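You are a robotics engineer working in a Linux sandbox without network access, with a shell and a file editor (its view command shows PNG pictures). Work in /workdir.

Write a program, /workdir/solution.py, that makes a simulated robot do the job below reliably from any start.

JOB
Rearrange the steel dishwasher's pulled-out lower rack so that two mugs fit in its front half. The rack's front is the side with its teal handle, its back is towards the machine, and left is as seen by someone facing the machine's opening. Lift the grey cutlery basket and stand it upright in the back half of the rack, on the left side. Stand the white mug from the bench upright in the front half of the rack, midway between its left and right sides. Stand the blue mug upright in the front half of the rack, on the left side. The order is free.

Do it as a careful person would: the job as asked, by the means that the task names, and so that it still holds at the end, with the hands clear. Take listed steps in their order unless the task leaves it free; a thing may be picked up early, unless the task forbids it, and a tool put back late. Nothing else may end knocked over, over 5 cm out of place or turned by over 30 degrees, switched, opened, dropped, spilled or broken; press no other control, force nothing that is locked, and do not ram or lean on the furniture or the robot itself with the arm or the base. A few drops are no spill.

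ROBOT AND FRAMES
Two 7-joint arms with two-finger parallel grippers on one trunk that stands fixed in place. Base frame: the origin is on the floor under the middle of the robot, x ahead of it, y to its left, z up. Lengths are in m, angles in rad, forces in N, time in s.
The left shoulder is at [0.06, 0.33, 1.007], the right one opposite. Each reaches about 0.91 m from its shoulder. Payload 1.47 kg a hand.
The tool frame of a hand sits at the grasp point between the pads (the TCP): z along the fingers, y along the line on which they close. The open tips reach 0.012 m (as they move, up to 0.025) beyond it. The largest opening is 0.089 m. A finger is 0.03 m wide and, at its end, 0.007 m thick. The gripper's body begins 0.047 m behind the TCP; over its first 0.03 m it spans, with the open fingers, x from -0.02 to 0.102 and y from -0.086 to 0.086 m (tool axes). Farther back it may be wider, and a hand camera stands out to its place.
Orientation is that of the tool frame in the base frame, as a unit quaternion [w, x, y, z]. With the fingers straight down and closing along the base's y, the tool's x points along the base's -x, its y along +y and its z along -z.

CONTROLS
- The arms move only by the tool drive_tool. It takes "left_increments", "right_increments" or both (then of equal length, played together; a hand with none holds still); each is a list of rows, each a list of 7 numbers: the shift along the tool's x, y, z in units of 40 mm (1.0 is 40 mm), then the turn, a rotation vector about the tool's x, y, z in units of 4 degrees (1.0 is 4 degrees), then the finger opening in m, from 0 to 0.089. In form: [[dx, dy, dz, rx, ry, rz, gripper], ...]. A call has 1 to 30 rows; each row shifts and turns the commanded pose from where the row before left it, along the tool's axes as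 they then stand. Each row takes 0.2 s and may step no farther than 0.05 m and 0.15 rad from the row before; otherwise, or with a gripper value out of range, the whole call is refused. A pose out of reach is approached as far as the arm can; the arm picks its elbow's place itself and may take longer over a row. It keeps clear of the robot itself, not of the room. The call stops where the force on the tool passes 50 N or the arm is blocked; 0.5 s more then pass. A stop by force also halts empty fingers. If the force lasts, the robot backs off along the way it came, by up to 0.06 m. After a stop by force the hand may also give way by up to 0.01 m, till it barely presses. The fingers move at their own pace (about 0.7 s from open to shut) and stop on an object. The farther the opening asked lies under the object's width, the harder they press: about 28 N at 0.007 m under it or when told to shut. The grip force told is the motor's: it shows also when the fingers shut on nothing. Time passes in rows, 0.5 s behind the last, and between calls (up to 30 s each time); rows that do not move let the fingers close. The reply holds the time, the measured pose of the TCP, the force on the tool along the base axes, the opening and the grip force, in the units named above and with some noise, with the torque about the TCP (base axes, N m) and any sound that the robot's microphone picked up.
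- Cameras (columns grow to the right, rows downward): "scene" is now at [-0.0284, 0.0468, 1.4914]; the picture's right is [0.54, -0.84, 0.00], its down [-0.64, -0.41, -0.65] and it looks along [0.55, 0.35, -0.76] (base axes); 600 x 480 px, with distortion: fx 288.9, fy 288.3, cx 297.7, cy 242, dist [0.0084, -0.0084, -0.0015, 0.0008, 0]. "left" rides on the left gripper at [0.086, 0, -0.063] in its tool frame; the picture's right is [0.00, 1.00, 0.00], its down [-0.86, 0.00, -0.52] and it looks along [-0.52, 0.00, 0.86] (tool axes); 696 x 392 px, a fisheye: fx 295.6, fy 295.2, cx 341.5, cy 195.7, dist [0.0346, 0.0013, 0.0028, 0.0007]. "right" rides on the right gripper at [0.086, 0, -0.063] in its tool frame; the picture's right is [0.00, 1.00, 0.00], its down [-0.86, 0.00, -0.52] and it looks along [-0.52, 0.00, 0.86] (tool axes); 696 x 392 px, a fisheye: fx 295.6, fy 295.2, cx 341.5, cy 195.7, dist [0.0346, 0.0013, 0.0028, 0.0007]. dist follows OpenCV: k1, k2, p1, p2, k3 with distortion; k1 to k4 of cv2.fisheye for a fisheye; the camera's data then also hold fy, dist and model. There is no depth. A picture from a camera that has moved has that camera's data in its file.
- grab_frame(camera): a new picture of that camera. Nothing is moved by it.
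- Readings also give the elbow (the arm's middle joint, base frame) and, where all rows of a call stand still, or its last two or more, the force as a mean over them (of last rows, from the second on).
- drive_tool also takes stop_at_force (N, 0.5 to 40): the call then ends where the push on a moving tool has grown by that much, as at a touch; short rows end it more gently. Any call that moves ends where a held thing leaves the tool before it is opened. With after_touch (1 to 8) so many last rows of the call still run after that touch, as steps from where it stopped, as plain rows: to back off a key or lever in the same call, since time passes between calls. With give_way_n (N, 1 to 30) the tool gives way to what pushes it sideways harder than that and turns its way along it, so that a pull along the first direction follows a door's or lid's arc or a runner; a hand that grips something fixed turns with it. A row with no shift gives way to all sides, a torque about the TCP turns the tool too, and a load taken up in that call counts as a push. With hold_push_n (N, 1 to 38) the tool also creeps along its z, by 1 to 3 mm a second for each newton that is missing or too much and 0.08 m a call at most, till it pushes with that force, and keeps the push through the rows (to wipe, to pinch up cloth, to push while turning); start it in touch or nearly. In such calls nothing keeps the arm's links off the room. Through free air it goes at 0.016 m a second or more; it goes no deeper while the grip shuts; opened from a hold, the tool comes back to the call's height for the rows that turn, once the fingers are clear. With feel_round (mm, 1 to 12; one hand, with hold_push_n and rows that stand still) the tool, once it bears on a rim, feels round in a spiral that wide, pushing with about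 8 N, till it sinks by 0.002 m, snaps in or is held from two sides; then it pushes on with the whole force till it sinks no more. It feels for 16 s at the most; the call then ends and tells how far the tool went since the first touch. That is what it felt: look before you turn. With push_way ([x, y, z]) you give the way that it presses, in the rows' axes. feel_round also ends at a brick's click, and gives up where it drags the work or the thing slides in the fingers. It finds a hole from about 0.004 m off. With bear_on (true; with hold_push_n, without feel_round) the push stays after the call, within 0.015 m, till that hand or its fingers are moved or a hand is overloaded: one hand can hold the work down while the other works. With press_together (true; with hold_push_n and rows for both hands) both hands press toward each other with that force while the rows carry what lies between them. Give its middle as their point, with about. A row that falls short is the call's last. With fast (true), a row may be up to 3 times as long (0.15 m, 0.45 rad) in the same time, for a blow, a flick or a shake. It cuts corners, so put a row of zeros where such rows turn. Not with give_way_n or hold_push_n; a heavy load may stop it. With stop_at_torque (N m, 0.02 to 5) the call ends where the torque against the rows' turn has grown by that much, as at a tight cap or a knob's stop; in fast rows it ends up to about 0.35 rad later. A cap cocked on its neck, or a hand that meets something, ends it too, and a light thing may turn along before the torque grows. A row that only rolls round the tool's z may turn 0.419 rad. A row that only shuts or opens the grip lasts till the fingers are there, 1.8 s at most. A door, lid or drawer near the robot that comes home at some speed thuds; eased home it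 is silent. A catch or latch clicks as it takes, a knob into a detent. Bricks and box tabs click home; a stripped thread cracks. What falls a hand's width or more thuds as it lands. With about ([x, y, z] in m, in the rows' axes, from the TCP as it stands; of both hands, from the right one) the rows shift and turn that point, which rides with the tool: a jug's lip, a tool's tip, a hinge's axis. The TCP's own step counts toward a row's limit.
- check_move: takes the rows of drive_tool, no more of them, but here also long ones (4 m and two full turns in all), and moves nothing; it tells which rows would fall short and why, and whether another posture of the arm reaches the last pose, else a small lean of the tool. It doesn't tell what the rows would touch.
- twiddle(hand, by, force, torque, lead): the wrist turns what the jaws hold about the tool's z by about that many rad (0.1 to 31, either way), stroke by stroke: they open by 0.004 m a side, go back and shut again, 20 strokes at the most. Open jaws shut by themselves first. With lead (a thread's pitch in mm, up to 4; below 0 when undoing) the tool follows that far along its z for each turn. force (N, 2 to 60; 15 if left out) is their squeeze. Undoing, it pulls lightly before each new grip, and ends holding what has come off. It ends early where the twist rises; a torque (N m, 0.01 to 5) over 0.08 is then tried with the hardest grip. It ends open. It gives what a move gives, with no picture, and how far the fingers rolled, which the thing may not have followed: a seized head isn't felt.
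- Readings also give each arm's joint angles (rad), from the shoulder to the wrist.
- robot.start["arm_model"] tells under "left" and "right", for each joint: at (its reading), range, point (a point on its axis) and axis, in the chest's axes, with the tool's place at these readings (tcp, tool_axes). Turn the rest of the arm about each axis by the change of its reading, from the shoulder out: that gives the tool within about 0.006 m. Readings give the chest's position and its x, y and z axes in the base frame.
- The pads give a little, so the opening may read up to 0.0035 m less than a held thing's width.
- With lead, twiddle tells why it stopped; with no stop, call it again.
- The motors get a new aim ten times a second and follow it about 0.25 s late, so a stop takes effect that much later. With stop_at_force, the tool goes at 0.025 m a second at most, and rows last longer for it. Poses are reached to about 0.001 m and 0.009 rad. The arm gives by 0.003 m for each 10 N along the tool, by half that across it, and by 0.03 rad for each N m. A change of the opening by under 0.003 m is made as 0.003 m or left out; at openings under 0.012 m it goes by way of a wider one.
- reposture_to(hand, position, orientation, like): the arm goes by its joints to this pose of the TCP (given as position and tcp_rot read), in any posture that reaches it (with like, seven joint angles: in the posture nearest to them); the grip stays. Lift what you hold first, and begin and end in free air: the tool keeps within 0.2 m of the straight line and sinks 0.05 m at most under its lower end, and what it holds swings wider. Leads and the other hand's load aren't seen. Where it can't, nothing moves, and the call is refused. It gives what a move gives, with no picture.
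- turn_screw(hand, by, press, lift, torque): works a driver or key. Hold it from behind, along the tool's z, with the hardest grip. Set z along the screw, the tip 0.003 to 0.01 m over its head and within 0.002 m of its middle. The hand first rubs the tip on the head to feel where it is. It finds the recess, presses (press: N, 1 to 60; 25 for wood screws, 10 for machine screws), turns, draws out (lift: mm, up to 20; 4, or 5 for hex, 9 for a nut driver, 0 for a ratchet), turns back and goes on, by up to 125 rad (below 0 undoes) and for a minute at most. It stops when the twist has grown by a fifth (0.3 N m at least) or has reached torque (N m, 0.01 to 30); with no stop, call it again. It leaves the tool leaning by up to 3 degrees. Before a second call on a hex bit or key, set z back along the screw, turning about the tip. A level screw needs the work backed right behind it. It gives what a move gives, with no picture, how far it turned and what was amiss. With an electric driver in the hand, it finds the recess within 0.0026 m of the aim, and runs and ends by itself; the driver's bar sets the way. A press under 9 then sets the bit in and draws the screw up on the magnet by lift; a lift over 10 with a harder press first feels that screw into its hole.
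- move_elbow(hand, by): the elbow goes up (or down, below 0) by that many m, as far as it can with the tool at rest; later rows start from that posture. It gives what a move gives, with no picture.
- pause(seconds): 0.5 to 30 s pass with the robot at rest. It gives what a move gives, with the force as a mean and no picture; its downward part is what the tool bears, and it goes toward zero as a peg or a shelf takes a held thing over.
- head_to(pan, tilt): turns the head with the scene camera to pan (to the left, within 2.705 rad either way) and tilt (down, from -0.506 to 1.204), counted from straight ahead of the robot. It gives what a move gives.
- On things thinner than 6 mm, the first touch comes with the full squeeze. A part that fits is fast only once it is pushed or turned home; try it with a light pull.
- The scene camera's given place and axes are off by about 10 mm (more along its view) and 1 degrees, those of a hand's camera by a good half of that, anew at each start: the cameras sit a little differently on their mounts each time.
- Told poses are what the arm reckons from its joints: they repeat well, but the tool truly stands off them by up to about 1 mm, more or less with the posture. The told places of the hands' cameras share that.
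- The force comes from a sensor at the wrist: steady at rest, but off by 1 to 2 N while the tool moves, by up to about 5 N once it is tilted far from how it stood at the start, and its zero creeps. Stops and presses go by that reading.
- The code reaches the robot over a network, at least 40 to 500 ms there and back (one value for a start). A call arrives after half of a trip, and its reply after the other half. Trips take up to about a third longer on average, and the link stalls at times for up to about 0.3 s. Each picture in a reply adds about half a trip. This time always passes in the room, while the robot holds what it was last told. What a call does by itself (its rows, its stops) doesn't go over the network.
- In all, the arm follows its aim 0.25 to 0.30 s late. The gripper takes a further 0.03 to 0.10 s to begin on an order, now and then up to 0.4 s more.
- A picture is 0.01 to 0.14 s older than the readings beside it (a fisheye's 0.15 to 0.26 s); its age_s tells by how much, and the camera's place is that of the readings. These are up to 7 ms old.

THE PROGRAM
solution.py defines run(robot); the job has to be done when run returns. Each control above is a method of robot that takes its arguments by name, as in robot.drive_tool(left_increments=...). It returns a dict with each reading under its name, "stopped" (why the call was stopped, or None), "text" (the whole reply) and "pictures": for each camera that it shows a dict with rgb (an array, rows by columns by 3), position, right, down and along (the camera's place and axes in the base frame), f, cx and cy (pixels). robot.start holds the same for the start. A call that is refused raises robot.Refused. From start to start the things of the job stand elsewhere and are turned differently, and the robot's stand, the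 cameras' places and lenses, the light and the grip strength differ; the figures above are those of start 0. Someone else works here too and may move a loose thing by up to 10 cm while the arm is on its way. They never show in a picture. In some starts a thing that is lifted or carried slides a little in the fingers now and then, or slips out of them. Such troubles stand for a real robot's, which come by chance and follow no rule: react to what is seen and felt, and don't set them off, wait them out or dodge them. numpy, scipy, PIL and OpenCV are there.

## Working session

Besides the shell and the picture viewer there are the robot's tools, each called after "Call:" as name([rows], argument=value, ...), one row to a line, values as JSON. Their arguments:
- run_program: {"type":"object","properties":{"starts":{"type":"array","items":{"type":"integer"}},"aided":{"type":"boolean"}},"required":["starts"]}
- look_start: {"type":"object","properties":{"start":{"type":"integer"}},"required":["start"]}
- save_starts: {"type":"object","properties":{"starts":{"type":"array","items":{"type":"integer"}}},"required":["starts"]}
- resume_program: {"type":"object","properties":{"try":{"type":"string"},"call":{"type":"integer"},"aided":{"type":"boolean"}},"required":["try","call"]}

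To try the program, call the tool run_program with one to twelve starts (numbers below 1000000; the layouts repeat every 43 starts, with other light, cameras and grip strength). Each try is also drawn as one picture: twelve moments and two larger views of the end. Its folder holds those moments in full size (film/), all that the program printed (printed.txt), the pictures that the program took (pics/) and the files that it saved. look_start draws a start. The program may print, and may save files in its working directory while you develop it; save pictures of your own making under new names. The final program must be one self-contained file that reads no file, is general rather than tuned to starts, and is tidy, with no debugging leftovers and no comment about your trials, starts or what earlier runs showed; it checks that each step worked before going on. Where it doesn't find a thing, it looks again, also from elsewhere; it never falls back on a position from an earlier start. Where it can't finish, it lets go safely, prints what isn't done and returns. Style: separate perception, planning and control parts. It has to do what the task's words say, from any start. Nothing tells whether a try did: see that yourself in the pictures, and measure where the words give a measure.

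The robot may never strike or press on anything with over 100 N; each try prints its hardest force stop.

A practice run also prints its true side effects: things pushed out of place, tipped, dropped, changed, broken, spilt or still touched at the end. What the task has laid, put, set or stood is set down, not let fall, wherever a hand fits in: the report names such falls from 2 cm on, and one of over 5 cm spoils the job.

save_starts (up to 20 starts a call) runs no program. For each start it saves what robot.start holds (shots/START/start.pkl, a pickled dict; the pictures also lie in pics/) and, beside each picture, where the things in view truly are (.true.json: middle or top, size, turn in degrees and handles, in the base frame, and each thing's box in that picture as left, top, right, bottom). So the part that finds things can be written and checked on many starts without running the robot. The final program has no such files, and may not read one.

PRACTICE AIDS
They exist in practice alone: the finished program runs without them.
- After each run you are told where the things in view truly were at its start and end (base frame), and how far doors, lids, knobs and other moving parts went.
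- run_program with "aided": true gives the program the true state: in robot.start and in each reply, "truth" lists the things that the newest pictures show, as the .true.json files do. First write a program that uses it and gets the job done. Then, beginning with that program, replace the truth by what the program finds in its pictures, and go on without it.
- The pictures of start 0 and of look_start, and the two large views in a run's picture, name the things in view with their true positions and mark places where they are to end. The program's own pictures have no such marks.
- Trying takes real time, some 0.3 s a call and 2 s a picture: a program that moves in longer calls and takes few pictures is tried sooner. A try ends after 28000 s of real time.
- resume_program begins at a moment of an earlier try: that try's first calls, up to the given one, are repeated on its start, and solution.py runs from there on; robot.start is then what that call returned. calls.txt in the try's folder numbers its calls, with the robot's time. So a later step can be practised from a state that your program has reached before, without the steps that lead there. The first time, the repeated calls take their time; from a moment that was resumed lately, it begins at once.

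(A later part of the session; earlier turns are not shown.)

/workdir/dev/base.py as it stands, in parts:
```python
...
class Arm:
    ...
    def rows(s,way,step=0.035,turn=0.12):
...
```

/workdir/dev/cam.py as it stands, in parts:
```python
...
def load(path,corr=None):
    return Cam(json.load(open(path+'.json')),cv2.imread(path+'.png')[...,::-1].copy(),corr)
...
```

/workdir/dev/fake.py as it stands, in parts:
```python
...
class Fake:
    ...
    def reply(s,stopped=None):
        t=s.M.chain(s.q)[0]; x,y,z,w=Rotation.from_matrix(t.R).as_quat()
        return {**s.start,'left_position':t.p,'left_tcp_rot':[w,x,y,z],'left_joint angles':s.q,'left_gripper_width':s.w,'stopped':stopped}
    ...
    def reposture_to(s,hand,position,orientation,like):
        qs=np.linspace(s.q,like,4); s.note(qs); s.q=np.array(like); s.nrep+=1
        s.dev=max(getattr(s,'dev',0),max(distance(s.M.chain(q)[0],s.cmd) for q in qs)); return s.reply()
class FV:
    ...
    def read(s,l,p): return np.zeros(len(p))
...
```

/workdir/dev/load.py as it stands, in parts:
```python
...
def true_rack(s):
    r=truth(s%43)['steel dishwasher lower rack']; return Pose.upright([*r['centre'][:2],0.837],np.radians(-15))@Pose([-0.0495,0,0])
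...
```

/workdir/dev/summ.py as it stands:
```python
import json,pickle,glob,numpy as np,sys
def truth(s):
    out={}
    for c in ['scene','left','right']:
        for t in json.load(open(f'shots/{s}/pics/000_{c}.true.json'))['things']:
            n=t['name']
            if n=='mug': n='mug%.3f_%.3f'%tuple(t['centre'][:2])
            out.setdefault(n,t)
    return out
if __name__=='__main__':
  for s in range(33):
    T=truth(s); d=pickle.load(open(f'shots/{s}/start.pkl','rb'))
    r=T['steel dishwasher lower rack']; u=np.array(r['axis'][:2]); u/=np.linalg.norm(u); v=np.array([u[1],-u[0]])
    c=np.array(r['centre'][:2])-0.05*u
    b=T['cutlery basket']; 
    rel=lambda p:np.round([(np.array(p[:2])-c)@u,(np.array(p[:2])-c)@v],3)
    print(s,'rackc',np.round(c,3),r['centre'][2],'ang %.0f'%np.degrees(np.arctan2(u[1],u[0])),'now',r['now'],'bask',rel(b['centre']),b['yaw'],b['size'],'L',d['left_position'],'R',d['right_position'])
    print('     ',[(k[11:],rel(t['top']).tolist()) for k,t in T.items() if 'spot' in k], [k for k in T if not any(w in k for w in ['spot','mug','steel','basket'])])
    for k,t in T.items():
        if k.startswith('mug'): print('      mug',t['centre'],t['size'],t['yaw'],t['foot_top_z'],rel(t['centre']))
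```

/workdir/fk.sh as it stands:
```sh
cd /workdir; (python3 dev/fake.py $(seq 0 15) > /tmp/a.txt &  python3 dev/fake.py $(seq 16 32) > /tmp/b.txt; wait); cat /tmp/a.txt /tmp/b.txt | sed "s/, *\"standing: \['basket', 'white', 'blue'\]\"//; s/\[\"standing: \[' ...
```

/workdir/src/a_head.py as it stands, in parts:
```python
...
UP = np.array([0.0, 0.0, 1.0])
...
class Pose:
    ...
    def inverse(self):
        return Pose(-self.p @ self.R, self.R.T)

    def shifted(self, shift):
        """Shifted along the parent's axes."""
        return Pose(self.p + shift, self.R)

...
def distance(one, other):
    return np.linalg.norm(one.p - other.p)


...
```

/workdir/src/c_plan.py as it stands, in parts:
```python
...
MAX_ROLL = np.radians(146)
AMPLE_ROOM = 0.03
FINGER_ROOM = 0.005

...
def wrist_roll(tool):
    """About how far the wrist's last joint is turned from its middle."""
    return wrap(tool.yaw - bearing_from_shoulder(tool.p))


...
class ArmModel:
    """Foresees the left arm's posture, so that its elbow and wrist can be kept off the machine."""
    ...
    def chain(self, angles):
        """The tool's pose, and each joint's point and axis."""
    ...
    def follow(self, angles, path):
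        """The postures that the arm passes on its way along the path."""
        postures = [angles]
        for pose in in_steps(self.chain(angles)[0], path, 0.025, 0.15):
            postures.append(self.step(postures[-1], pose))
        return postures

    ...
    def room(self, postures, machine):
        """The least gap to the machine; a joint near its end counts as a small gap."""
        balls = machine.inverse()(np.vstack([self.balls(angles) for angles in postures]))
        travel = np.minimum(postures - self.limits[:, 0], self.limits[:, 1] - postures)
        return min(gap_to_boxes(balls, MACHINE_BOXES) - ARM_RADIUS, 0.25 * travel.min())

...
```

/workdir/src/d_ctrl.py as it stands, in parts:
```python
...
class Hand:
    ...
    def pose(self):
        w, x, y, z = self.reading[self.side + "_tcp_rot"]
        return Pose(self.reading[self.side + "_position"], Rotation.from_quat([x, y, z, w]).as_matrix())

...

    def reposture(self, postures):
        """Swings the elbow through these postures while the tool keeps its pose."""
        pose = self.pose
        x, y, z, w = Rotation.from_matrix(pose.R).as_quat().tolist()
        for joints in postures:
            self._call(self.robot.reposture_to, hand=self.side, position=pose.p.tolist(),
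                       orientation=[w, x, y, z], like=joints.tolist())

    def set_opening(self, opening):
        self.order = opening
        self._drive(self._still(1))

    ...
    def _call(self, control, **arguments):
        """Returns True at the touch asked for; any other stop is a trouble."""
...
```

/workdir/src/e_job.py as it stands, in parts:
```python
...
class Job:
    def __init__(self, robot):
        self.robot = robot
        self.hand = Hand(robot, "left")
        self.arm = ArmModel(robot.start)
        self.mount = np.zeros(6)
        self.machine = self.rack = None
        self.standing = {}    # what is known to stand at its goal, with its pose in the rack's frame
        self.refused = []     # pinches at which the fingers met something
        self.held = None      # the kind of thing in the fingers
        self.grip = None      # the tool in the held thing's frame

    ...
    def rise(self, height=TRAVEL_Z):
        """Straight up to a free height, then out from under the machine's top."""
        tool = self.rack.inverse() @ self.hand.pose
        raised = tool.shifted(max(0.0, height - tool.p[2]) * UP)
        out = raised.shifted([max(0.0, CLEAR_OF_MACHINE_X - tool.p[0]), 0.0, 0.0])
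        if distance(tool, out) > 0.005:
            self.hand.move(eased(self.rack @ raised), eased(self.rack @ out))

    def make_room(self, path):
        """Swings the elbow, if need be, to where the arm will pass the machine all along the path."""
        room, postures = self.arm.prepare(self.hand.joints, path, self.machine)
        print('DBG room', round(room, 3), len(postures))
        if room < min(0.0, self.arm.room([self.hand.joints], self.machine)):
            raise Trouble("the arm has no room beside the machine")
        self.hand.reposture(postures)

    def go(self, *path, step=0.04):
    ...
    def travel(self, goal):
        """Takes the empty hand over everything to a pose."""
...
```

```bash
cd /workdir && cat > dev/t14.py <<'EOF'
exec(open('dev/load.py').read())
for HOME in ([0.6,0.1,-1.0,1.7,0.1,1.5,0.0],[0.3,0.15,-0.6,1.8,0.1,1.5,0.0],[-0.2,0.1,-0.2,1.7,0.0,1.55,0.0]):
  HOME=np.array(HOME); rows=[]
  for n in range(33):
    s=pickle.load(open(f'shots/{n}/start.pkl','rb')); M=ArmModel(s); rack=true_rack(n)
    q=np.array(s['left_joint angles']); tool=rack.inverse()@M.chain(q)[0]
    raised=tool.shifted(max(0,0.27-tool.p[2])*UP); out=raised.shifted([max(0,0.02-tool.p[0]),0,0])
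    q=M.follow(q,[rack@raised,rack@out])[-1]
    qs=np.linspace(q,HOME,15); T=[M.chain(x)[0] for x in qs]
    line=np.linspace(T[0].p,T[-1].p,15)
    rows.append([M.room([q],rack),M.room(qs,rack),min(t.p[2] for t in T),T[0].p[2],max(np.linalg.norm(t.p-l) for t,l in zip(T,line)),max(np.degrees(np.pi-t.tilt) for t in T)])
  print(HOME,T[-1].p,np.degrees(np.pi-T[-1].tilt),np.degrees(T[-1].yaw)); rows=np.array(rows); print(rows.min(0),rows.max(0)); print((rows[:,1]-rows[:,0]).round(3))
EOF
python3 dev/t14.py; python3 dev/fake.py 1 | tail -60
```

```text
[ 0.6  0.1 -1.   1.7  0.1  1.5  0. ] [0.5015 0.4851 1.0557] 6.471961467697536 23.74024659775991
[0.0041 0.003  1.0544 1.1069 0.0116 6.4584] [ 0.1275  0.1148  1.0559  1.1861  0.09   17.406 ]
[-0.068 -0.013 -0.039 -0.021 -0.011 -0.012 -0.011 -0.022 -0.065 -0.012 -0.047 -0.012 -0.019 -0.017 -0.073 -0.038 -0.013  0.    -0.104 -0.004 -0.018 -0.019
  0.    -0.015 -0.022 -0.013 -0.013 -0.016 -0.011 -0.014 -0.017  0.    -0.022]
[ 0.3   0.15 -0.6   1.8   0.1   1.5   0.  ] [0.4885 0.4369 0.9864] 16.130247635847635 18.713363350377087
[ 0.0041  0.0041  0.9861  1.1069  0.0105 16.1147] [ 0.1275  0.1177  0.9866  1.1861  0.0864 16.1334]
[-0.063 -0.011 -0.028 -0.017 -0.008 -0.009 -0.008 -0.018 -0.047 -0.009 -0.04  -0.009 -0.016 -0.015 -0.055 -0.03  -0.01   0.    -0.093  0.    -0.015 -0.016
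  0.    -0.013 -0.018 -0.01  -0.011 -0.013 -0.008 -0.011 -0.015  0.    -0.02 ]
[-0.2   0.1  -0.2   1.7   0.    1.55  0.  ] [0.4802 0.5068 1.0347] 11.892514071598983 23.101870378993585
[ 0.0041  0.0041  1.0344  1.1069  0.0099 11.8746] [ 0.1275  0.1177  1.0349  1.1861  0.0761 11.8925]
[-0.064 -0.01  -0.026 -0.016 -0.008 -0.009 -0.008 -0.015 -0.038 -0.009 -0.041 -0.009 -0.014 -0.014 -0.046 -0.027 -0.01   0.    -0.088  0.    -0.014 -0.014
  0.    -0.012 -0.016 -0.01  -0.011 -0.012 -0.008 -0.011 -0.013  0.    -0.021]
DBG room 0.047 0
DBG room 0.117 0
DBG room 0.112 0
DBG room 0.109 0
DBG room 0.028 1
DBG room 0.028 0
DBG room 0.05 0
DBG room 0.062 0
DBG room 0.133 0
DBG room 0.11 0
DBG room 0.097 0
DBG room 0.038 0
DBG room 0.033 0
DBG room 0.041 0
standing: ['basket', 'white', 'blue']
-0.009 0.89 rise<find_rack<simulate [-1.24 -0.14  0.27  1.67  0.04  1.61  2.16]
0.023 0.99 travel<find_rack<simulate [-0.83 -0.25  0.15  1.78  0.04  1.61 -0.95]
0.039 1.38 travel<find_rack<simulate [-0.83 -0.25  0.15  1.78  0.04  1.61 -0.95]
0.039 1.38 travel<find_rack<simulate [-1.   -0.21  0.3   1.73  0.06  1.61  0.61]
0.044 0.71 travel<find_rack<simulate [-1.1   0.01  0.62  1.5  -0.25  1.88  2.35]
0.037 0.68 travel<find_rack<simulate [-0.91  0.52  0.61  0.88 -0.59  2.09  2.34]
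0.068 0.75 travel<locate_basket<move_basket<simulate [-1.    0.45  0.63  0.95 -0.53  2.06  2.3 ]
0.068 0.75 reposture<make_room<travel<take [-0.86  0.42  0.39  0.96 -0.44  2.03  2.25]
0.069 0.8 reposture<make_room<travel<take [-0.71  0.4   0.15  0.96 -0.35  2.    2.2 ]
0.03 0.88 travel<take<move_basket<simulate [-0.91  0.36  0.13  1.22 -0.19  1.65  2.1 ]
0.025 0.94 feel<take<move_basket<simulate [-0.92  0.33  0.13  1.41 -0.19  1.49  2.12]
0.025 0.94 set_opening<take<move_basket<simulate [-0.92  0.33  0.13  1.41 -0.19  1.49  2.12]
0.02 0.89 move_basket<simulate [-0.88  0.08  0.17  1.48 -0.15  1.68  2.16]
0.014 0.93 move_basket<simulate [-1.02 -0.48 -0.04  2.04 -0.19  1.62  1.81]
0.033 0.84 feel<lower<move_basket<simulate [-1.02 -0.51 -0.06  2.32 -0.2   1.38  1.85]
0.043 0.84 set_opening<let_go<let_go<lower [-1.02 -0.51 -0.06  2.32 -0.2   1.38  1.85]
0.04 0.95 rise<move_basket<simulate [-0.94 -0.34  0.14  1.97 -0.1   1.59  2.07]
0.036 0.79 travel<check_basket<check<simulate [-0.89 -0.07  0.36  1.67 -0.42  1.95  2.27]
0.047 0.68 travel<look_down_from<locate_mug<move_mug [-0.26  0.2   1.1   1.49 -0.45  1.86  2.37]
0.118 0.71 travel<look_down_from<inspect_mug<locate_mug [-0.56 -0.12  0.91  1.98 -0.21  1.5   2.3 ]
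0.118 0.78 rise<travel<take<move_mug [-0.57 -0.11  0.91  1.72 -0.22  1.75  2.24]
0.112 0.54 travel<take<move_mug<simulate [-0.61 -0.36  0.79  2.62  0.35  0.81  2.24]
0.108 0.47 feel<take<move_mug<simulate [-0.73 -0.1   0.93  2.69  0.16  0.52  2.4 ]
0.108 0.47 set_opening<take<move_mug<simulate [-0.73 -0.1   0.93  2.69  0.16  0.52  2.4 ]
0.119 0.5 move_mug<simulate [-0.63 -0.57  0.59  2.13  0.31  1.51  2.2 ]
0.109 0.76 reposture<make_room<move_mug<simulate [-0.42 -0.51  0.45  2.14  0.21  1.48  2.3 ]
0.028 0.67 move_mug<simulate [-0.8   0.17  0.1   1.5  -0.02  1.47  2.17]
0.03 0.83 move_mug<simulate [-0.77  0.22  0.11  1.61 -0.03  1.31  2.22]
0.038 0.81 feel<lower<move_mug<simulate [-0.77  0.29  0.11  1.81 -0.04  1.05  2.23]
0.043 0.82 set_opening<let_go<let_go<lower [-0.77  0.29  0.11  1.81 -0.04  1.05  2.23]
0.037 0.82 rise<move_mug<simulate [-0.76  0.26  0.12  1.31 -0.03  1.57  2.23]
0.05 0.91 travel<look_down_from<inspect_mug<check_mug [-0.63  0.25  0.23  1.31 -0.46  1.56  1.51]
0.062 1.23 travel<look_down_from<locate_mug<move_mug [-0.16 -0.25  0.81  1.83 -0.22  1.53  1.69]
0.134 0.98 travel<look_down_from<inspect_mug<locate_mug [ 0.14  0.47  0.99  1.52 -0.75  1.56  2.08]
0.265 1.01 rise<travel<take<move_mug [ 0.25  0.48  0.98  1.23 -0.76  1.8   1.97]
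0.252 0.44 travel<take<move_mug<simulate [-0.1   0.63  0.86  1.7  -0.54  1.06  2.61]
0.274 0.39 feel<take<move_mug<simulate [-0.05  0.74  0.78  1.74 -0.63  0.92  2.67]
0.292 0.39 set_opening<take<move_mug<simulate [-0.05  0.74  0.78  1.74 -0.63  0.92  2.67]
0.252 0.41 move_mug<simulate [-0.02  0.52  0.94  1.2  -0.41  1.61  2.51]
0.038 0.55 move_mug<simulate [-1.06 -0.09  0.41  1.8   0.04  1.42  2.4 ]
0.044 0.59 move_mug<simulate [-1.03 -0.02  0.45  1.9   0.01  1.26  2.47]
0.033 0.54 feel<lower<move_mug<simulate [-1.02  0.08  0.46  2.09 -0.04  0.98  2.52]
0.033 0.54 set_opening<let_go<let_go<lower [-1.02  0.08  0.46  2.09 -0.04  0.98  2.52]
0.037 0.55 rise<move_mug<simulate [-1.02  0.01  0.46  1.63 -0.    1.5   2.49]
0.041 0.61 travel<look_down_from<inspect_mug<check_mug [-0.77  0.17  0.66  1.4  -0.45  1.82  2.09]
```

```bash
cd /workdir && python3 - <<'EOF'
import re
p='src/d_ctrl.py'; s=open(p).read()
old=s[s.index('    def reposture(self, postures):'):s.index('    def set_opening')]
new='''    def reposture(self, joints, pose):
        """Goes by the joints to the posture nearest to these in which the tool has this pose."""
        x, y, z, w = Rotation.from_matrix(pose.R).as_quat().tolist()
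        self._call(self.robot.reposture_to, hand=self.side, position=pose.p.tolist(),
                   orientation=[w, x, y, z], like=joints.tolist())

'''
s=s.replace(old,new); open(p,'w').write(s)
p='src/e_job.py'; s=open(p).read()
s=s.replace('''        self.hand.reposture(postures)
''','''        tool = self.hand.pose
        for joints in postures:
            self.hand.reposture(joints, tool)

    def rest(self):
        """Takes the empty hand clear of everything, into a posture from which all joints have travel."""
        self.rise()
        self.hand.reposture(REST_JOINTS, self.arm.chain(REST_JOINTS)[0])
''')
s=s.replace('''        self.machine = self.rack
        self.rise()
''','''        self.machine = self.rack
        self.rest()
''')
open(p,'w').write(s)
p='src/c_plan.py'; s=open(p).read()
s=s.replace('''AMPLE_ROOM = 0.03
''','''REST_JOINTS = np.array([-0.3, 0.1, -0.1, 1.42, 0.0, 1.62, 0.0])
AMPLE_ROOM = 0.03
''')
open(p,'w').write(s)
p='dev/fake.py'; s=open(p).read()
s=s.replace('''        s.dev=max(getattr(s,'dev',0),max(distance(s.M.chain(q)[0],s.cmd) for q in qs)); return s.reply()''','''        s.cmd=s.M.chain(s.q)[0] if distance(s.M.chain(s.q)[0],s.cmd)>0.02 else s.cmd; return s.reply()''')
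open(p,'w').write(s)
EOF
time bash fk.sh
```

```text
0 start 0.002 esc 0.002 rep 1 dev 0.000 lim 0.53 [(0.021, 'move_basket'), (0.024, 'feel<lower<move_basket')] ['DBG aside [0. 0. 0.] -60.00000000000001 -0.020943951023931952']
1 start -0.009 esc -0.009 rep 6 dev 0.000 lim 0.39 [(0.012, 'reposture<rest<find_rack'), (0.014, 'move_basket')] ok
2 start 0.067 esc 0.040 rep 9 dev 0.000 lim 0.42 [(0.019, 'reposture<make_room<move_basket'), (0.021, 'move_basket')] ok
3 start 0.032 esc 0.031 rep 1 dev 0.000 lim 0.59 [(0.03, 'move_basket'), (0.033, 'feel<lower<move_basket')] ok
4 start 0.027 esc 0.024 rep 6 dev 0.000 lim 0.55 [(0.014, 'move_basket'), (0.015, 'reposture<rest<find_rack')] ok
5 start 0.031 esc 0.025 rep 6 dev 0.000 lim 0.50 [(0.015, 'move_basket'), (0.015, 'reposture<rest<find_rack')] ok
6 start 0.026 esc 0.023 rep 7 dev 0.000 lim 0.45 [(0.014, 'move_basket'), (0.015, 'reposture<rest<find_rack')] ok
7 start 0.030 esc 0.030 rep 1 dev 0.000 lim 0.72 [(0.031, 'move_basket'), (0.034, 'feel<lower<move_basket')] ok
8 start -0.009 esc -0.009 rep 1 dev 0.000 lim 0.41 [(0.039, 'move_basket'), (0.042, 'feel<lower<move_basket')] ok
9 start 0.002 esc 0.002 rep 6 dev 0.000 lim 0.41 [(0.013, 'reposture<rest<find_rack'), (0.015, 'move_basket')] ok
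10 start 0.094 esc 0.051 rep 1 dev 0.000 lim 0.46 [(0.021, 'move_basket'), (0.024, 'feel<lower<move_basket')] ok
11 start -0.006 esc -0.006 rep 6 dev 0.000 lim 0.42 [(0.013, 'reposture<rest<find_rack'), (0.015, 'move_basket')] ok
12 start 0.009 esc 0.009 rep 1 dev 0.000 lim 0.59 [(0.03, 'move_basket'), (0.033, 'feel<lower<move_basket')] ok
13 start -0.016 esc -0.016 rep 6 dev 0.000 lim 0.45 [(0.012, 'reposture<rest<find_rack'), (0.014, 'move_basket')] ok
14 start -0.006 esc -0.006 rep 1 dev 0.000 lim 0.53 [(0.039, 'move_basket'), (0.042, 'feel<lower<move_basket')] ok
15 start 0.059 esc 0.031 rep 6 dev 0.000 lim 0.51 [(0.014, 'move_basket'), (0.021, 'move_basket')] ok
16 start 0.006 esc 0.006 rep 6 dev 0.000 lim 0.52 [(0.014, 'reposture<rest<find_rack'), (0.014, 'move_basket')] ok
17 start -0.010 esc -0.010 rep 2 dev 0.000 lim 0.59 [(0.011, 'reposture<rest<find_rack'), (0.021, 'move_basket')] ['DBG aside [0. 0. 0.] -60.00000000000001 -0.020943951023931952']
18 start 0.117 esc 0.029 rep 9 dev 0.000 lim 0.38 [(0.015, 'move_basket'), (0.021, 'move_basket')] ok
19 start 0.046 esc 0.046 rep 1 dev 0.000 lim 0.25 [(0.048, 'move_mug'), (0.05, 'travel<take<move_mug')] ok
20 start -0.012 esc -0.012 rep 5 dev 0.000 lim 0.55 [(0.013, 'reposture<rest<find_rack'), (0.015, 'move_basket')] ok
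21 start 0.003 esc 0.003 rep 1 dev 0.000 lim 0.61 [(0.03, 'move_basket'), (0.033, 'feel<lower<move_basket')] ok
22 start -0.013 esc -0.013 rep 1 dev 0.000 lim 0.56 [(0.004, 'reposture<rest<find_rack'), (0.021, 'move_basket')] ok
23 start -0.012 esc -0.012 rep 6 dev 0.000 lim 0.37 [(0.012, 'reposture<rest<find_rack'), (0.014, 'move_basket')] ok
24 start 0.030 esc 0.030 rep 1 dev 0.000 lim 0.53 [(0.031, 'move_basket'), (0.034, 'feel<lower<move_basket')] ok
25 start -0.004 esc -0.004 rep 6 dev 0.000 lim 0.53 [(0.013, 'reposture<rest<find_rack'), (0.014, 'move_basket')] ok
26 start -0.018 esc -0.018 rep 11 dev 0.000 lim 0.06 [(0.01, 'reposture<rest<find_rack'), (0.014, 'move_basket')] ok
27 start -0.016 esc -0.016 rep 6 dev 0.000 lim 0.54 [(0.012, 'reposture<rest<find_rack'), (0.014, 'move_basket')] ok
28 start 0.030 esc 0.024 rep 7 dev 0.000 lim 0.53 [(0.015, 'move_basket'), (0.015, 'reposture<rest<find_rack')] ok
29 start -0.012 esc -0.012 rep 6 dev 0.000 lim 0.47 [(0.012, 'reposture<rest<find_rack'), (0.014, 'move_basket')] ['DBG aside [0. 0. 0.] -30.00000000000001 -0.010471975511965976']
30 start -0.003 esc -0.003 rep 7 dev 0.000 lim -0.01 [(0.007, 'reposture<rest<find_rack'), (0.008, 'travel<find_rack')] ['TROUBLE the arm has no room beside the machine']
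31 start 0.042 esc 0.042 rep 1 dev 0.000 lim 0.08 [(0.06, 'move_basket'), (0.062, 'move_mug')] ok
32 start -0.012 esc -0.012 rep 1 dev 0.000 lim 0.59 [(0.021, 'move_basket'), (0.023, 'feel<lower<move_basket')] ok
real	0m41.630s
user	1m18.703s
sys	0m0.355s
```

```bash
cd /workdir && python3 dev/fake.py 30 | tail -22; python3 dev/fake.py 26 | tail -64 | head -24;  python3 dev/fake.py 31 | awk '$2<0.3' | tail
```

```text
DBG room 0.027 5
DBG room 0.051 1
DBG room 0.081 0
DBG room 0.041 0
DBG room 0.001 0
DBG room -0.002 0
TROUBLE the arm has no room beside the machine
-0.003 0.84 rise<rest<find_rack<simulate [-1.66 -0.13  0.75  1.73  0.09  1.51  2.22]
0.007 0.84 reposture<rest<find_rack<simulate [-0.3   0.1  -0.1   1.42  0.    1.62  0.  ]
0.019 1.49 travel<find_rack<simulate [-0.33  0.02 -0.12  1.51 -0.    1.61 -0.28]
0.008 1.5 travel<find_rack<simulate [-0.36 -0.05 -0.14  1.58 -0.01  1.6  -0.55]
0.008 1.5 reposture<make_room<travel<find_rack [-0.58 -0.05  0.06  1.58  0.    1.6  -0.56]
0.009 1.5 reposture<make_room<travel<find_rack [-0.8  -0.05  0.27  1.58  0.01  1.6  -0.57]
0.011 1.5 reposture<make_room<travel<find_rack [-1.01 -0.05  0.48  1.58  0.02  1.6  -0.58]
0.013 1.5 reposture<make_room<travel<find_rack [-1.23 -0.06  0.68  1.58  0.04  1.61 -0.59]
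0.015 1.5 reposture<make_room<travel<find_rack [-1.45 -0.08  0.89  1.58  0.06  1.61 -0.61]
0.027 1.49 travel<find_rack<simulate [-1.47 -0.16  0.8   1.64  0.11  1.61 -0.94]
0.035 1.36 reposture<make_room<travel<find_rack [-1.7  -0.21  0.97  1.64  0.17  1.62 -0.99]
0.051 1.04 travel<find_rack<simulate [-2.02 -0.24  1.24  1.58  0.23  1.64  0.54]
0.08 0.45 travel<find_rack<simulate [-2.6  -0.73  1.45  1.27  0.41  1.99  1.84]
0.172 0.16 travel<find_rack<simulate [-2.9  -0.78  1.6   1.04  0.5   1.94  1.87]
0.157 -0.01 travel<find_rack<simulate [-3.06 -0.82  1.68  0.88  0.55  1.93  1.89]
DBG room 0.041 0
DBG room 0.03 2
DBG room 0.135 0
DBG room 0.214 0
DBG room 0.158 0
DBG room 0.15 0
DBG room 0.152 0
DBG room 0.197 0
DBG room 0.19 0
standing: ['basket', 'white', 'blue']
-0.018 0.9 rise<rest<find_rack<simulate [-1.42 -0.1   0.43  1.51  0.04  1.72  2.16]
0.01 0.9 reposture<rest<find_rack<simulate [-0.3   0.1  -0.1   1.42  0.    1.62  0.  ]
0.06 1.47 reposture<make_room<travel<find_rack [-0.5   0.1   0.12  1.42 -0.02  1.62  0.02]
0.057 1.47 reposture<make_room<travel<find_rack [-0.7   0.11  0.34  1.42 -0.05  1.62  0.03]
0.033 1.38 travel<find_rack<simulate [-0.83 -0.25  0.15  1.78  0.04  1.61 -0.95]
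0.039 1.39 travel<find_rack<simulate [-0.99 -0.21  0.29  1.73  0.06  1.61  0.61]
0.043 0.7 travel<find_rack<simulate [-1.09  0.01  0.61  1.5  -0.26  1.88  2.35]
0.037 0.68 travel<find_rack<simulate [-0.9   0.52  0.61  0.88 -0.59  2.09  2.34]
0.068 0.75 travel<locate_basket<move_basket<simulate [-0.99  0.45  0.62  0.94 -0.53  2.06  2.3 ]
0.068 0.75 reposture<make_room<travel<take [-0.86  0.42  0.39  0.95 -0.44  2.03  2.25]
0.069 0.8 reposture<make_room<travel<take [-0.71  0.4   0.15  0.96 -0.35  2.    2.2 ]
0.03 0.88 travel<take<move_basket<simulate [-0.9   0.36  0.13  1.22 -0.19  1.65  2.09]
0.026 0.94 feel<take<move_basket<simulate [-0.91  0.33  0.13  1.41 -0.19  1.49  2.11]
0.026 0.94 set_opening<take<move_basket<simulate [-0.91  0.33  0.13  1.41 -0.19  1.49  2.11]
0.063 0.17 travel<take<move_mug<simulate [ 0.14 -0.79 -0.14  2.99 -0.12  0.95 -0.3 ]
0.073 0.08 feel<take<move_mug<simulate [ 0.14 -0.52 -0.16  3.08 -0.15  0.58 -0.3 ]
0.109 0.08 set_opening<take<move_mug<simulate [ 0.14 -0.52 -0.16  3.08 -0.15  0.58 -0.3 ]
0.062 0.12 move_mug<simulate [ 0.17 -0.86 -0.09  2.39 -0.07  1.61 -0.3 ]
```

```bash
cd /workdir && cat > dev/t14.py <<'EOF'
exec(open('dev/load.py').read())
s=pickle.load(open(f'shots/1/start.pkl','rb')); M=ArmModel(s)
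for q in ([0.8,0.3,-1.2,1.42,0.28,1.6,0],[0.8,0.3,-1.2,1.42,-0.28,1.6,0],[0.9,0.3,-1.3,1.45,-0.29,1.6,0]):
    t,P,_=M.chain(np.array(q)); print(t.p,np.degrees(np.pi-t.tilt),np.degrees(wrist_roll(t)),P[3])
EOF
python3 dev/t14.py; sed -i 's/^REST_JOINTS.*/REST_JOINTS = np.array([0.8, 0.3, -1.2, 1.42, 0.28, 1.6, 0.0])/' src/c_plan.py; bash fk.sh
```

```text
[0.5647 0.4214 1.1227] 0.48479296012624207 11.131672214558657 [0.1682 0.2891 1.2815]
[0.5152 0.544  1.1607] 32.03672506822946 -2.8942194779892927 [0.1682 0.2891 1.2815]
[0.5065 0.5425 1.1642] 33.164637559928856 -2.9317474811943187 [0.1619 0.2832 1.2829]
0 start 0.002 esc 0.002 rep 6 dev 0.000 lim 0.14 [(0.043, 'travel<find_rack'), (0.043, 'reposture<make_room<travel<find_rack')] ['DBG aside [0. 0. 0.] -60.00000000000001 -0.020943951023931952']
1 start -0.009 esc -0.009 rep 2 dev 0.000 lim 0.44 [(0.019, 'reposture<rest<find_rack'), (0.079, 'move_basket')] ok
2 start 0.067 esc 0.033 rep 2 dev 0.000 lim 0.42 [(0.079, 'move_basket'), (0.082, 'feel<lower<move_basket')] ok
3 start 0.032 esc 0.031 rep 2 dev 0.000 lim 0.68 [(0.044, 'reposture<rest<find_rack'), (0.071, 'move_basket')] ok
4 start 0.027 esc 0.024 rep 2 dev 0.000 lim 0.65 [(0.023, 'reposture<rest<find_rack'), (0.079, 'move_basket')] ok
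5 start 0.031 esc 0.025 rep 2 dev 0.000 lim 0.48 [(0.022, 'reposture<rest<find_rack'), (0.079, 'move_basket')] ok
6 start 0.026 esc 0.023 rep 2 dev 0.000 lim 0.57 [(0.023, 'reposture<rest<find_rack'), (0.079, 'move_basket')] ok
7 start 0.030 esc 0.030 rep 7 dev 0.000 lim 0.11 [(0.028, 'feel<lower<move_mug'), (0.028, 'set_opening<let_go<let_go<lower')] ok
8 start -0.009 esc -0.009 rep 2 dev 0.000 lim 0.22 [(0.075, 'reposture<rest<find_rack'), (0.084, 'move_basket')] ok
9 start 0.002 esc 0.002 rep 2 dev 0.000 lim 0.43 [(0.021, 'reposture<rest<find_rack'), (0.079, 'move_basket')] ok
10 start 0.094 esc 0.047 rep 3 dev 0.000 lim 0.46 [(0.043, 'travel<find_rack'), (0.043, 'reposture<make_room<travel<find_rack')] ok
11 start -0.006 esc -0.006 rep 2 dev 0.000 lim 0.24 [(0.02, 'reposture<rest<find_rack'), (0.079, 'move_basket')] ok
12 start 0.009 esc 0.009 rep 2 dev 0.000 lim 0.68 [(0.044, 'reposture<rest<find_rack'), (0.071, 'move_basket')] ok
13 start -0.016 esc -0.016 rep 2 dev 0.000 lim 0.52 [(0.014, 'reposture<rest<find_rack'), (0.079, 'move_basket')] ok
14 start -0.006 esc -0.006 rep 2 dev 0.000 lim 0.28 [(0.069, 'reposture<rest<find_rack'), (0.084, 'move_basket')] ok
15 start 0.059 esc 0.023 rep 2 dev 0.000 lim 0.51 [(0.079, 'move_basket'), (0.081, 'feel<lower<move_basket')] ok
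16 start 0.006 esc 0.006 rep 2 dev 0.000 lim 0.15 [(-0.03, 'move_mug'), (-0.022, 'move_mug')] ok
17 start -0.010 esc -0.010 rep 3 dev 0.000 lim 0.50 [(0.011, 'reposture<rest<find_rack'), (0.031, 'travel<find_rack')] ['DBG aside [0. 0. 0.] -60.00000000000001 -0.020943951023931952']
18 start 0.117 esc 0.018 rep 3 dev 0.000 lim 0.21 [(0.078, 'set_opening<take<move_mug'), (0.078, 'feel<take<move_mug')] ok
19 start 0.046 esc 0.046 rep 2 dev 0.000 lim 0.23 [(0.098, 'move_basket'), (0.099, 'feel<lower<move_basket')] ok
20 start -0.012 esc -0.012 rep 2 dev 0.000 lim 0.37 [(0.015, 'reposture<rest<find_rack'), (0.079, 'move_basket')] ok
21 start 0.003 esc 0.003 rep 5 dev 0.000 lim 0.50 [(0.031, 'set_opening<let_go<let_go<lower'), (0.031, 'feel<lower<move_mug')] ok
22 start -0.013 esc -0.013 rep 3 dev 0.000 lim 0.42 [(0.004, 'reposture<rest<find_rack'), (0.04, 'move_mug')] ok
23 start -0.012 esc -0.012 rep 2 dev 0.000 lim 0.49 [(0.017, 'reposture<rest<find_rack'), (0.079, 'move_basket')] ok
24 start 0.030 esc 0.030 rep 5 dev 0.000 lim 0.15 [(0.033, 'feel<lower<move_mug'), (0.033, 'set_opening<let_go<let_go<lower')] ok
25 start -0.004 esc -0.004 rep 2 dev 0.000 lim 0.65 [(0.02, 'reposture<rest<find_rack'), (0.079, 'move_basket')] ok
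26 start -0.018 esc -0.018 rep 2 dev 0.000 lim 0.34 [(0.016, 'reposture<rest<find_rack'), (0.079, 'move_basket')] ok
27 start -0.016 esc -0.016 rep 2 dev 0.000 lim 0.63 [(0.016, 'reposture<rest<find_rack'), (0.079, 'move_basket')] ok
28 start 0.030 esc 0.024 rep 2 dev 0.000 lim 0.62 [(0.023, 'reposture<rest<find_rack'), (0.079, 'move_basket')] ok
29 start -0.012 esc -0.012 rep 2 dev 0.000 lim 0.55 [(0.018, 'reposture<rest<find_rack'), (0.076, 'feel<take<move_mug')] ['DBG aside [0. 0. 0.] -30.00000000000001 -0.010471975511965976']
30 start -0.003 esc -0.003 rep 2 dev 0.000 lim 0.26 [(-0.004, 'reposture<rest<find_rack'), (0.056, 'travel<find_rack')] ok
31 start 0.042 esc 0.042 rep 2 dev 0.000 lim 0.13 [(0.098, 'move_basket'), (0.099, 'feel<lower<move_basket')] ok
32 start -0.012 esc -0.012 rep 1 dev 0.000 lim 0.69 [(0.031, 'travel<find_rack'), (0.032, 'reposture<rest<find_rack')] ok
```

```bash
cd /workdir && python3 dev/fake.py 16 | grep -v DBG | sed 's/<simulate//'; python3 dev/fake.py 7 | grep -v DBG | sed 's/<simulate//' | tail -32
```

```text
16 start 0.006 esc 0.006 rep 2 dev 0.000 lim 0.15 [(-0.03, 'move_mug'), (-0.022, 'move_mug<simulate')] 
standing: ['basket', 'white', 'blue']
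0.006 0.88 rise<rest<find_rack [-1.18 -0.16  0.21  1.74  0.03  1.55  2.17]
0.02 0.88 reposture<rest<find_rack [ 0.8   0.3  -1.2   1.42  0.28  1.6   0.  ]
0.141 1.46 reposture<make_room<travel<find_rack [ 0.88  0.41 -1.39  1.41  0.41  1.64 -0.09]
0.1 0.65 travel<find_rack [ 1.54  0.36 -2.4   1.77  0.24  1.64 -1.14]
0.105 0.67 travel<find_rack [ 1.17  0.46 -2.16  1.71  0.38  1.69  0.32]
0.162 0.89 travel<find_rack [ 0.66  0.87 -1.97  1.48  0.48  1.98  1.63]
0.204 0.94 travel<find_rack [ 0.05  0.86 -1.58  0.88  0.56  2.08  1.72]
0.197 0.99 travel<locate_basket<move_basket [ 0.06  0.82 -1.6   0.94  0.55  2.07  1.67]
0.191 1.1 travel<take<move_basket [-0.    0.83 -1.54  1.18  0.69  1.81  1.58]
0.194 1.18 feel<take<move_basket [ 0.09  0.88 -1.55  1.36  0.72  1.68  1.55]
0.212 1.18 set_opening<take<move_basket [ 0.09  0.88 -1.55  1.36  0.72  1.68  1.55]
0.212 1.2 move_basket [ 0.41  0.76 -1.81  1.44  0.59  1.83  1.59]
0.079 0.67 move_basket [ 0.77  0.84 -2.39  2.02  0.39  1.7   1.16]
0.081 0.67 feel<lower<move_basket [ 0.82  0.92 -2.3   2.29  0.48  1.5   1.16]
0.093 0.75 set_opening<let_go<let_go<lower [ 0.82  0.92 -2.3   2.29  0.48  1.5   1.16]
0.087 0.68 rise<move_basket [ 0.82  0.91 -2.22  1.93  0.53  1.78  1.39]
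0.205 0.88 travel<check_basket<check [ 0.7   1.01 -2.04  1.69  0.29  1.88  1.45]
0.292 0.81 travel<look_down_from<locate_mug<move_mug [ 1.65  1.19 -2.09  1.45  0.75  2.05  1.35]
0.372 0.74 travel<look_down_from<inspect_mug<locate_mug [ 1.51  1.32 -2.01  1.92  0.77  1.79  1.29]
0.373 0.78 rise<travel<take<move_mug [ 1.42  1.18 -2.11  1.67  0.65  1.93  1.28]
0.112 0.69 travel<take<move_mug [ 2.24  0.31 -2.35  2.05  0.22  1.32 -2.02]
0.09 0.73 travel<take<move_mug [ 2.19  0.04 -2.18  2.38  0.04  0.78 -1.86]
0.085 0.73 feel<take<move_mug [ 2.25 -0.23 -2.27  2.42 -0.31  0.59 -1.6 ]
0.093 0.73 set_opening<take<move_mug [ 2.25 -0.23 -2.27  2.42 -0.31  0.59 -1.6 ]
0.084 0.75 move_mug [ 2.14  0.33 -2.3   1.92  0.25  1.45 -2.05]
0.129 0.76 move_mug [ 1.33  0.88 -2.19  1.99  0.68  1.72  0.73]
0.227 0.83 move_mug [ 0.32  0.82 -1.71  1.44  0.83  1.76  1.63]
0.235 1.16 move_mug [ 0.36  0.9  -1.65  1.54  0.9   1.65  1.64]
0.253 1.05 feel<lower<move_mug [ 0.4   1.01 -1.55  1.73  1.01  1.47  1.59]
0.279 1.05 set_opening<let_go<let_go<lower [ 0.4   1.01 -1.55  1.73  1.01  1.47  1.59]
0.214 1.09 rise<move_mug [ 0.23  0.81 -1.64  1.25  0.85  1.84  1.73]
0.214 1.15 travel<look_down_from<inspect_mug<check_mug [ 0.49  0.84 -1.68  1.3   0.54  1.6   0.92]
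0.258 0.85 travel<look_down_from<locate_mug<move_mug [ 1.97  1.2  -2.16  1.78  0.69  1.78  0.88]
0.356 0.79 travel<look_down_from<inspect_mug<locate_mug [ 1.88  1.27 -1.88  1.66  0.9   1.61  0.94]
0.357 0.83 rise<travel<take<move_mug [ 1.78  1.13 -1.96  1.41  0.8   1.77  0.95]
0.193 0.91 travel<take<move_mug [ 1.55  0.34 -1.3   1.46  0.38  1.62 -2.15]
0.178 0.25 travel<take<move_mug [ 1.47  0.45 -1.05  2.03  0.49  0.94 -2.8 ]
0.248 0.15 feel<take<move_mug [ 1.36  0.58 -0.9   2.06  0.64  0.8  -2.9 ]
0.286 0.15 set_opening<take<move_mug [ 1.36  0.58 -0.9   2.06  0.64  0.8  -2.9 ]
0.178 0.2 move_mug [ 1.6   0.24 -1.25  1.59  0.23  1.47 -2.63]
-0.022 0.54 move_mug [ 0.85 -0.43 -0.75  2.   -0.29  1.47  0.78]
-0.03 0.4 move_mug [ 0.26 -0.13 -0.83  1.8  -0.09  1.43  2.5 ]
0.019 0.55 move_mug [ 0.27 -0.03 -0.85  1.9  -0.02  1.26  2.49]
0.042 0.57 feel<lower<move_mug [ 0.25  0.11 -0.85  2.09  0.1   0.98  2.41]
0.065 0.64 set_opening<let_go<let_go<lower [ 0.25  0.11 -0.85  2.09  0.1   0.98  2.41]
0.042 0.57 rise<move_mug [ 0.28  0.01 -0.86  1.63  0.01  1.5   2.48]
0.054 0.65 travel<look_down_from<inspect_mug<check_mug [ 0.42  0.17 -0.71  1.41 -0.26  1.75  1.95]
0.072 0.55 travel<check_basket<check [ 1.77 -0.19 -2.35  1.44 -0.61  1.95  2.19]
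0.081 0.72 travel<look_down_from<locate_mug<move_mug [ 2.23  0.43 -1.98  1.77 -0.    1.63  1.76]
0.266 0.79 travel<look_down_from<inspect_mug<locate_mug [ 2.26  0.46 -1.97  2.08  0.03  1.35  1.79]
0.262 0.78 rise<travel<take<move_mug [ 2.25  0.44 -2.04  1.83 -0.    1.59  1.73]
0.262 0.8 reposture<make_room<travel<take [ 2.1   0.6  -2.    1.82  0.14  1.6   1.6 ]
0.307 0.95 reposture<make_room<travel<take [ 1.97  0.77 -2.01  1.82  0.29  1.64  1.45]
0.174 0.17 travel<take<move_mug [ 2.88  0.23 -2.78  1.87  0.14  1.49 -1.58]
0.173 0.11 travel<take<move_mug [ 2.94  0.02 -2.76  2.39  0.01  0.78 -2.03]
0.186 0.11 feel<take<move_mug [ 2.95 -0.15 -2.78  2.44 -0.1   0.57 -1.94]
0.202 0.11 set_opening<take<move_mug [ 2.95 -0.15 -2.78  2.44 -0.1   0.57 -1.94]
0.175 0.12 move_mug [ 2.92  0.22 -2.79  1.93  0.08  1.42 -2.09]
0.162 0.16 move_mug [ 2.19  0.3  -2.72  1.99  0.12  1.43  1.06]
0.058 0.34 move_mug [ 2.01 -0.51 -2.7   1.07 -0.21  1.61  2.14]
0.059 0.36 move_mug [ 2.04 -0.53 -2.69  1.22 -0.22  1.45  2.2 ]
0.055 0.35 feel<lower<move_mug [ 2.02 -0.56 -2.71  1.45 -0.25  1.18  2.23]
0.055 0.35 set_opening<let_go<let_go<lower [ 2.02 -0.56 -2.71  1.45 -0.25  1.18  2.23]
0.057 0.36 rise<move_mug [ 2.08 -0.54 -2.69  0.95 -0.24  1.63  2.19]
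0.078 0.37 travel<look_down_from<inspect_mug<check_mug [ 2.02 -0.3  -2.54  1.33 -0.51  1.36  1.07]
0.094 0.53 travel<look_down_from<locate_mug<move_mug [ 2.29  0.37 -2.    1.77 -0.05  1.64  1.81]
0.247 0.79 travel<look_down_from<inspect_mug<locate_mug [ 1.76  0.47 -1.24  1.67  0.05  1.39  1.75]
0.325 1.31 rise<travel<take<move_mug [ 1.68  0.47 -1.24  1.39  0.04  1.64  1.69]
0.262 1.18 travel<take<move_mug [ 1.39  0.45 -0.94  1.97  0.45  0.94  0.4 ]
0.339 1.15 feel<take<move_mug [ 1.3   0.58 -0.82  2.01  0.59  0.8   0.31]
0.378 1.15 set_opening<take<move_mug [ 1.3   0.58 -0.82  2.01  0.59  0.8   0.31]
0.274 1.16 move_mug [ 1.46  0.27 -1.08  1.53  0.24  1.48  0.54]
0.274 1.48 reposture<make_room<move_mug [ 1.58  0.36 -1.28  1.52  0.35  1.51  0.47]
0.04 0.62 move_mug [ 1.45 -0.26 -2.08  1.53 -0.23  1.48  2.43]
0.039 0.53 move_mug [ 1.52 -0.34 -2.1   1.64 -0.3   1.34  2.52]
0.028 0.45 feel<lower<move_mug [ 1.57 -0.44 -2.16  1.82 -0.41  1.1   2.61]
0.028 0.45 set_opening<let_go<let_go<lower [ 1.57 -0.44 -2.16  1.82 -0.41  1.1   2.61]
0.032 0.48 rise<move_mug [ 1.63 -0.38 -2.1   1.34 -0.33  1.6   2.54]
0.052 0.59 travel<look_down_from<inspect_mug<check_mug [ 1.81 -0.3  -1.96  1.4  -0.66  1.75  1.87]
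```

```bash
cd /workdir && cat runs/012_start31/calls.txt | cut -c1-220 | head -40; cat dev/e6.py; cat runs/012_start31/printed.txt | cut -c1-250 | head -30
```

```text
1 3.5 s drive_tool
2 5.5 s drive_tool
3 12.2 s drive_tool
4 12.4 s check_move
5 12.6 s check_move
6 12.9 s check_move
7 13.1 s check_move
8 13.4 s check_move
9 13.6 s check_move
10 13.8 s check_move
11 14.1 s check_move
12 14.3 s check_move
13 14.6 s check_move
14 14.8 s check_move
15 15.0 s check_move
16 15.3 s check_move
17 15.5 s check_move
18 15.8 s check_move
19 16.0 s check_move
20 16.2 s check_move
21 16.5 s check_move
22 16.7 s check_move
23 17.0 s check_move
24 17.2 s check_move
25 17.4 s check_move
26 17.7 s check_move
27 17.9 s check_move
28 18.2 s check_move
29 18.4 s check_move
30 18.7 s check_move
31 18.9 s check_move
32 19.1 s check_move
33 19.4 s check_move
34 19.6 s check_move
35 19.9 s check_move
36 20.1 s check_move
37 20.4 s check_move
38 20.6 s check_move
39 20.9 s check_move
40 21.2 s check_move
def run(robot):
    job=Job(robot); H=job.hand; _LAST[0]=robot.start
    job.machine=job.rack=rack=[t for t in _true_things(robot.start) if t[0]=='rack'][0][1]
    o=Hand(robot,'right'); o.move(Pose([0.35,-0.38,1.15],o.pose.R)); print(o.reading['right_elbow'])
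    job.rise(); job.travel(Pose.fingers_down([0.36,0.33,1.1],0.0)); print(H.joints)
    first=True
    for z in (0.795,1.08):
      for d in (0.28,0.26,0.24,0.22,0.20,0.18):
        for yaw in (0,90,140,-90):
            T=Pose.fingers_down([0.06+d,0.33,z],np.radians(yaw)); a=Pose([0.06+d,0.33,1.1],T.R)
            poses=[H.pose,a,T]; rows=[[*((p.inverse()@q).p/0.04).tolist(),*(turn_vector((p.inverse()@q).R)/np.radians(4)).tolist(),0.04] for p,q in zip(poses,poses[1:])]
            r=robot.check_move(left_increments=rows)
            if first: print({k:v for k,v in r.items()}); first=False
            print(z,d,yaw,'%.3f'%stretch(T),r['text'][:230].replace('\n',' '))
[-0.0459, -0.44, 1.263]
DBG room 0.127 0
[-0.403 -0.625  0.274  2.19   0.155  1.559 -0.18 ]
{'stopped': None, 'text': 'every row is in reach', 'every row is in reach': '', 'truth': [{'name': 'cutlery basket', 'centre': [0.264, 0.804, 0.946], 'size': [0.164, 0.227, 0.219], 'yaw': 75.0, 'tilt': 0, 'foot_top_z': [0.837, 1.056], 'handles': [[0.
0.795 0.28 0 0.207 every row is in reach
0.795 0.28 90 0.207 every row is in reach
0.795 0.28 140 0.207 every row is in reach
0.795 0.28 -90 0.207 every row is in reach
0.795 0.26 0 0.187 every row is in reach
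0.795 0.26 90 0.187 every row is in reach
0.795 0.26 140 0.187 every row is in reach
0.795 0.26 -90 0.187 every row is in reach
0.795 0.24 0 0.168 every row is in reach
0.795 0.24 90 0.168 every row is in reach
0.795 0.24 140 0.168 every row is in reach
0.795 0.24 -90 0.168 every row is in reach
0.795 0.22 0 0.148 every row is in reach
0.795 0.22 90 0.148 every row is in reach
0.795 0.22 140 0.148 every row is in reach
0.795 0.22 -90 0.148 every row is in reach
0.795 0.2 0 0.129 every row is in reach
0.795 0.2 90 0.129 every row is in reach
0.795 0.2 140 0.129 every row is in reach
0.795 0.2 -90 0.129 every row is in reach
0.795 0.18 0 0.110 every row is in reach
0.795 0.18 90 0.110 every row is in reach
0.795 0.18 140 0.110 every row is in reach
0.795 0.18 -90 0.110 every row is in reach
1.08 0.28 0 0.379 every row is in reach
1.08 0.28 90 0.379 every row is in reach
```

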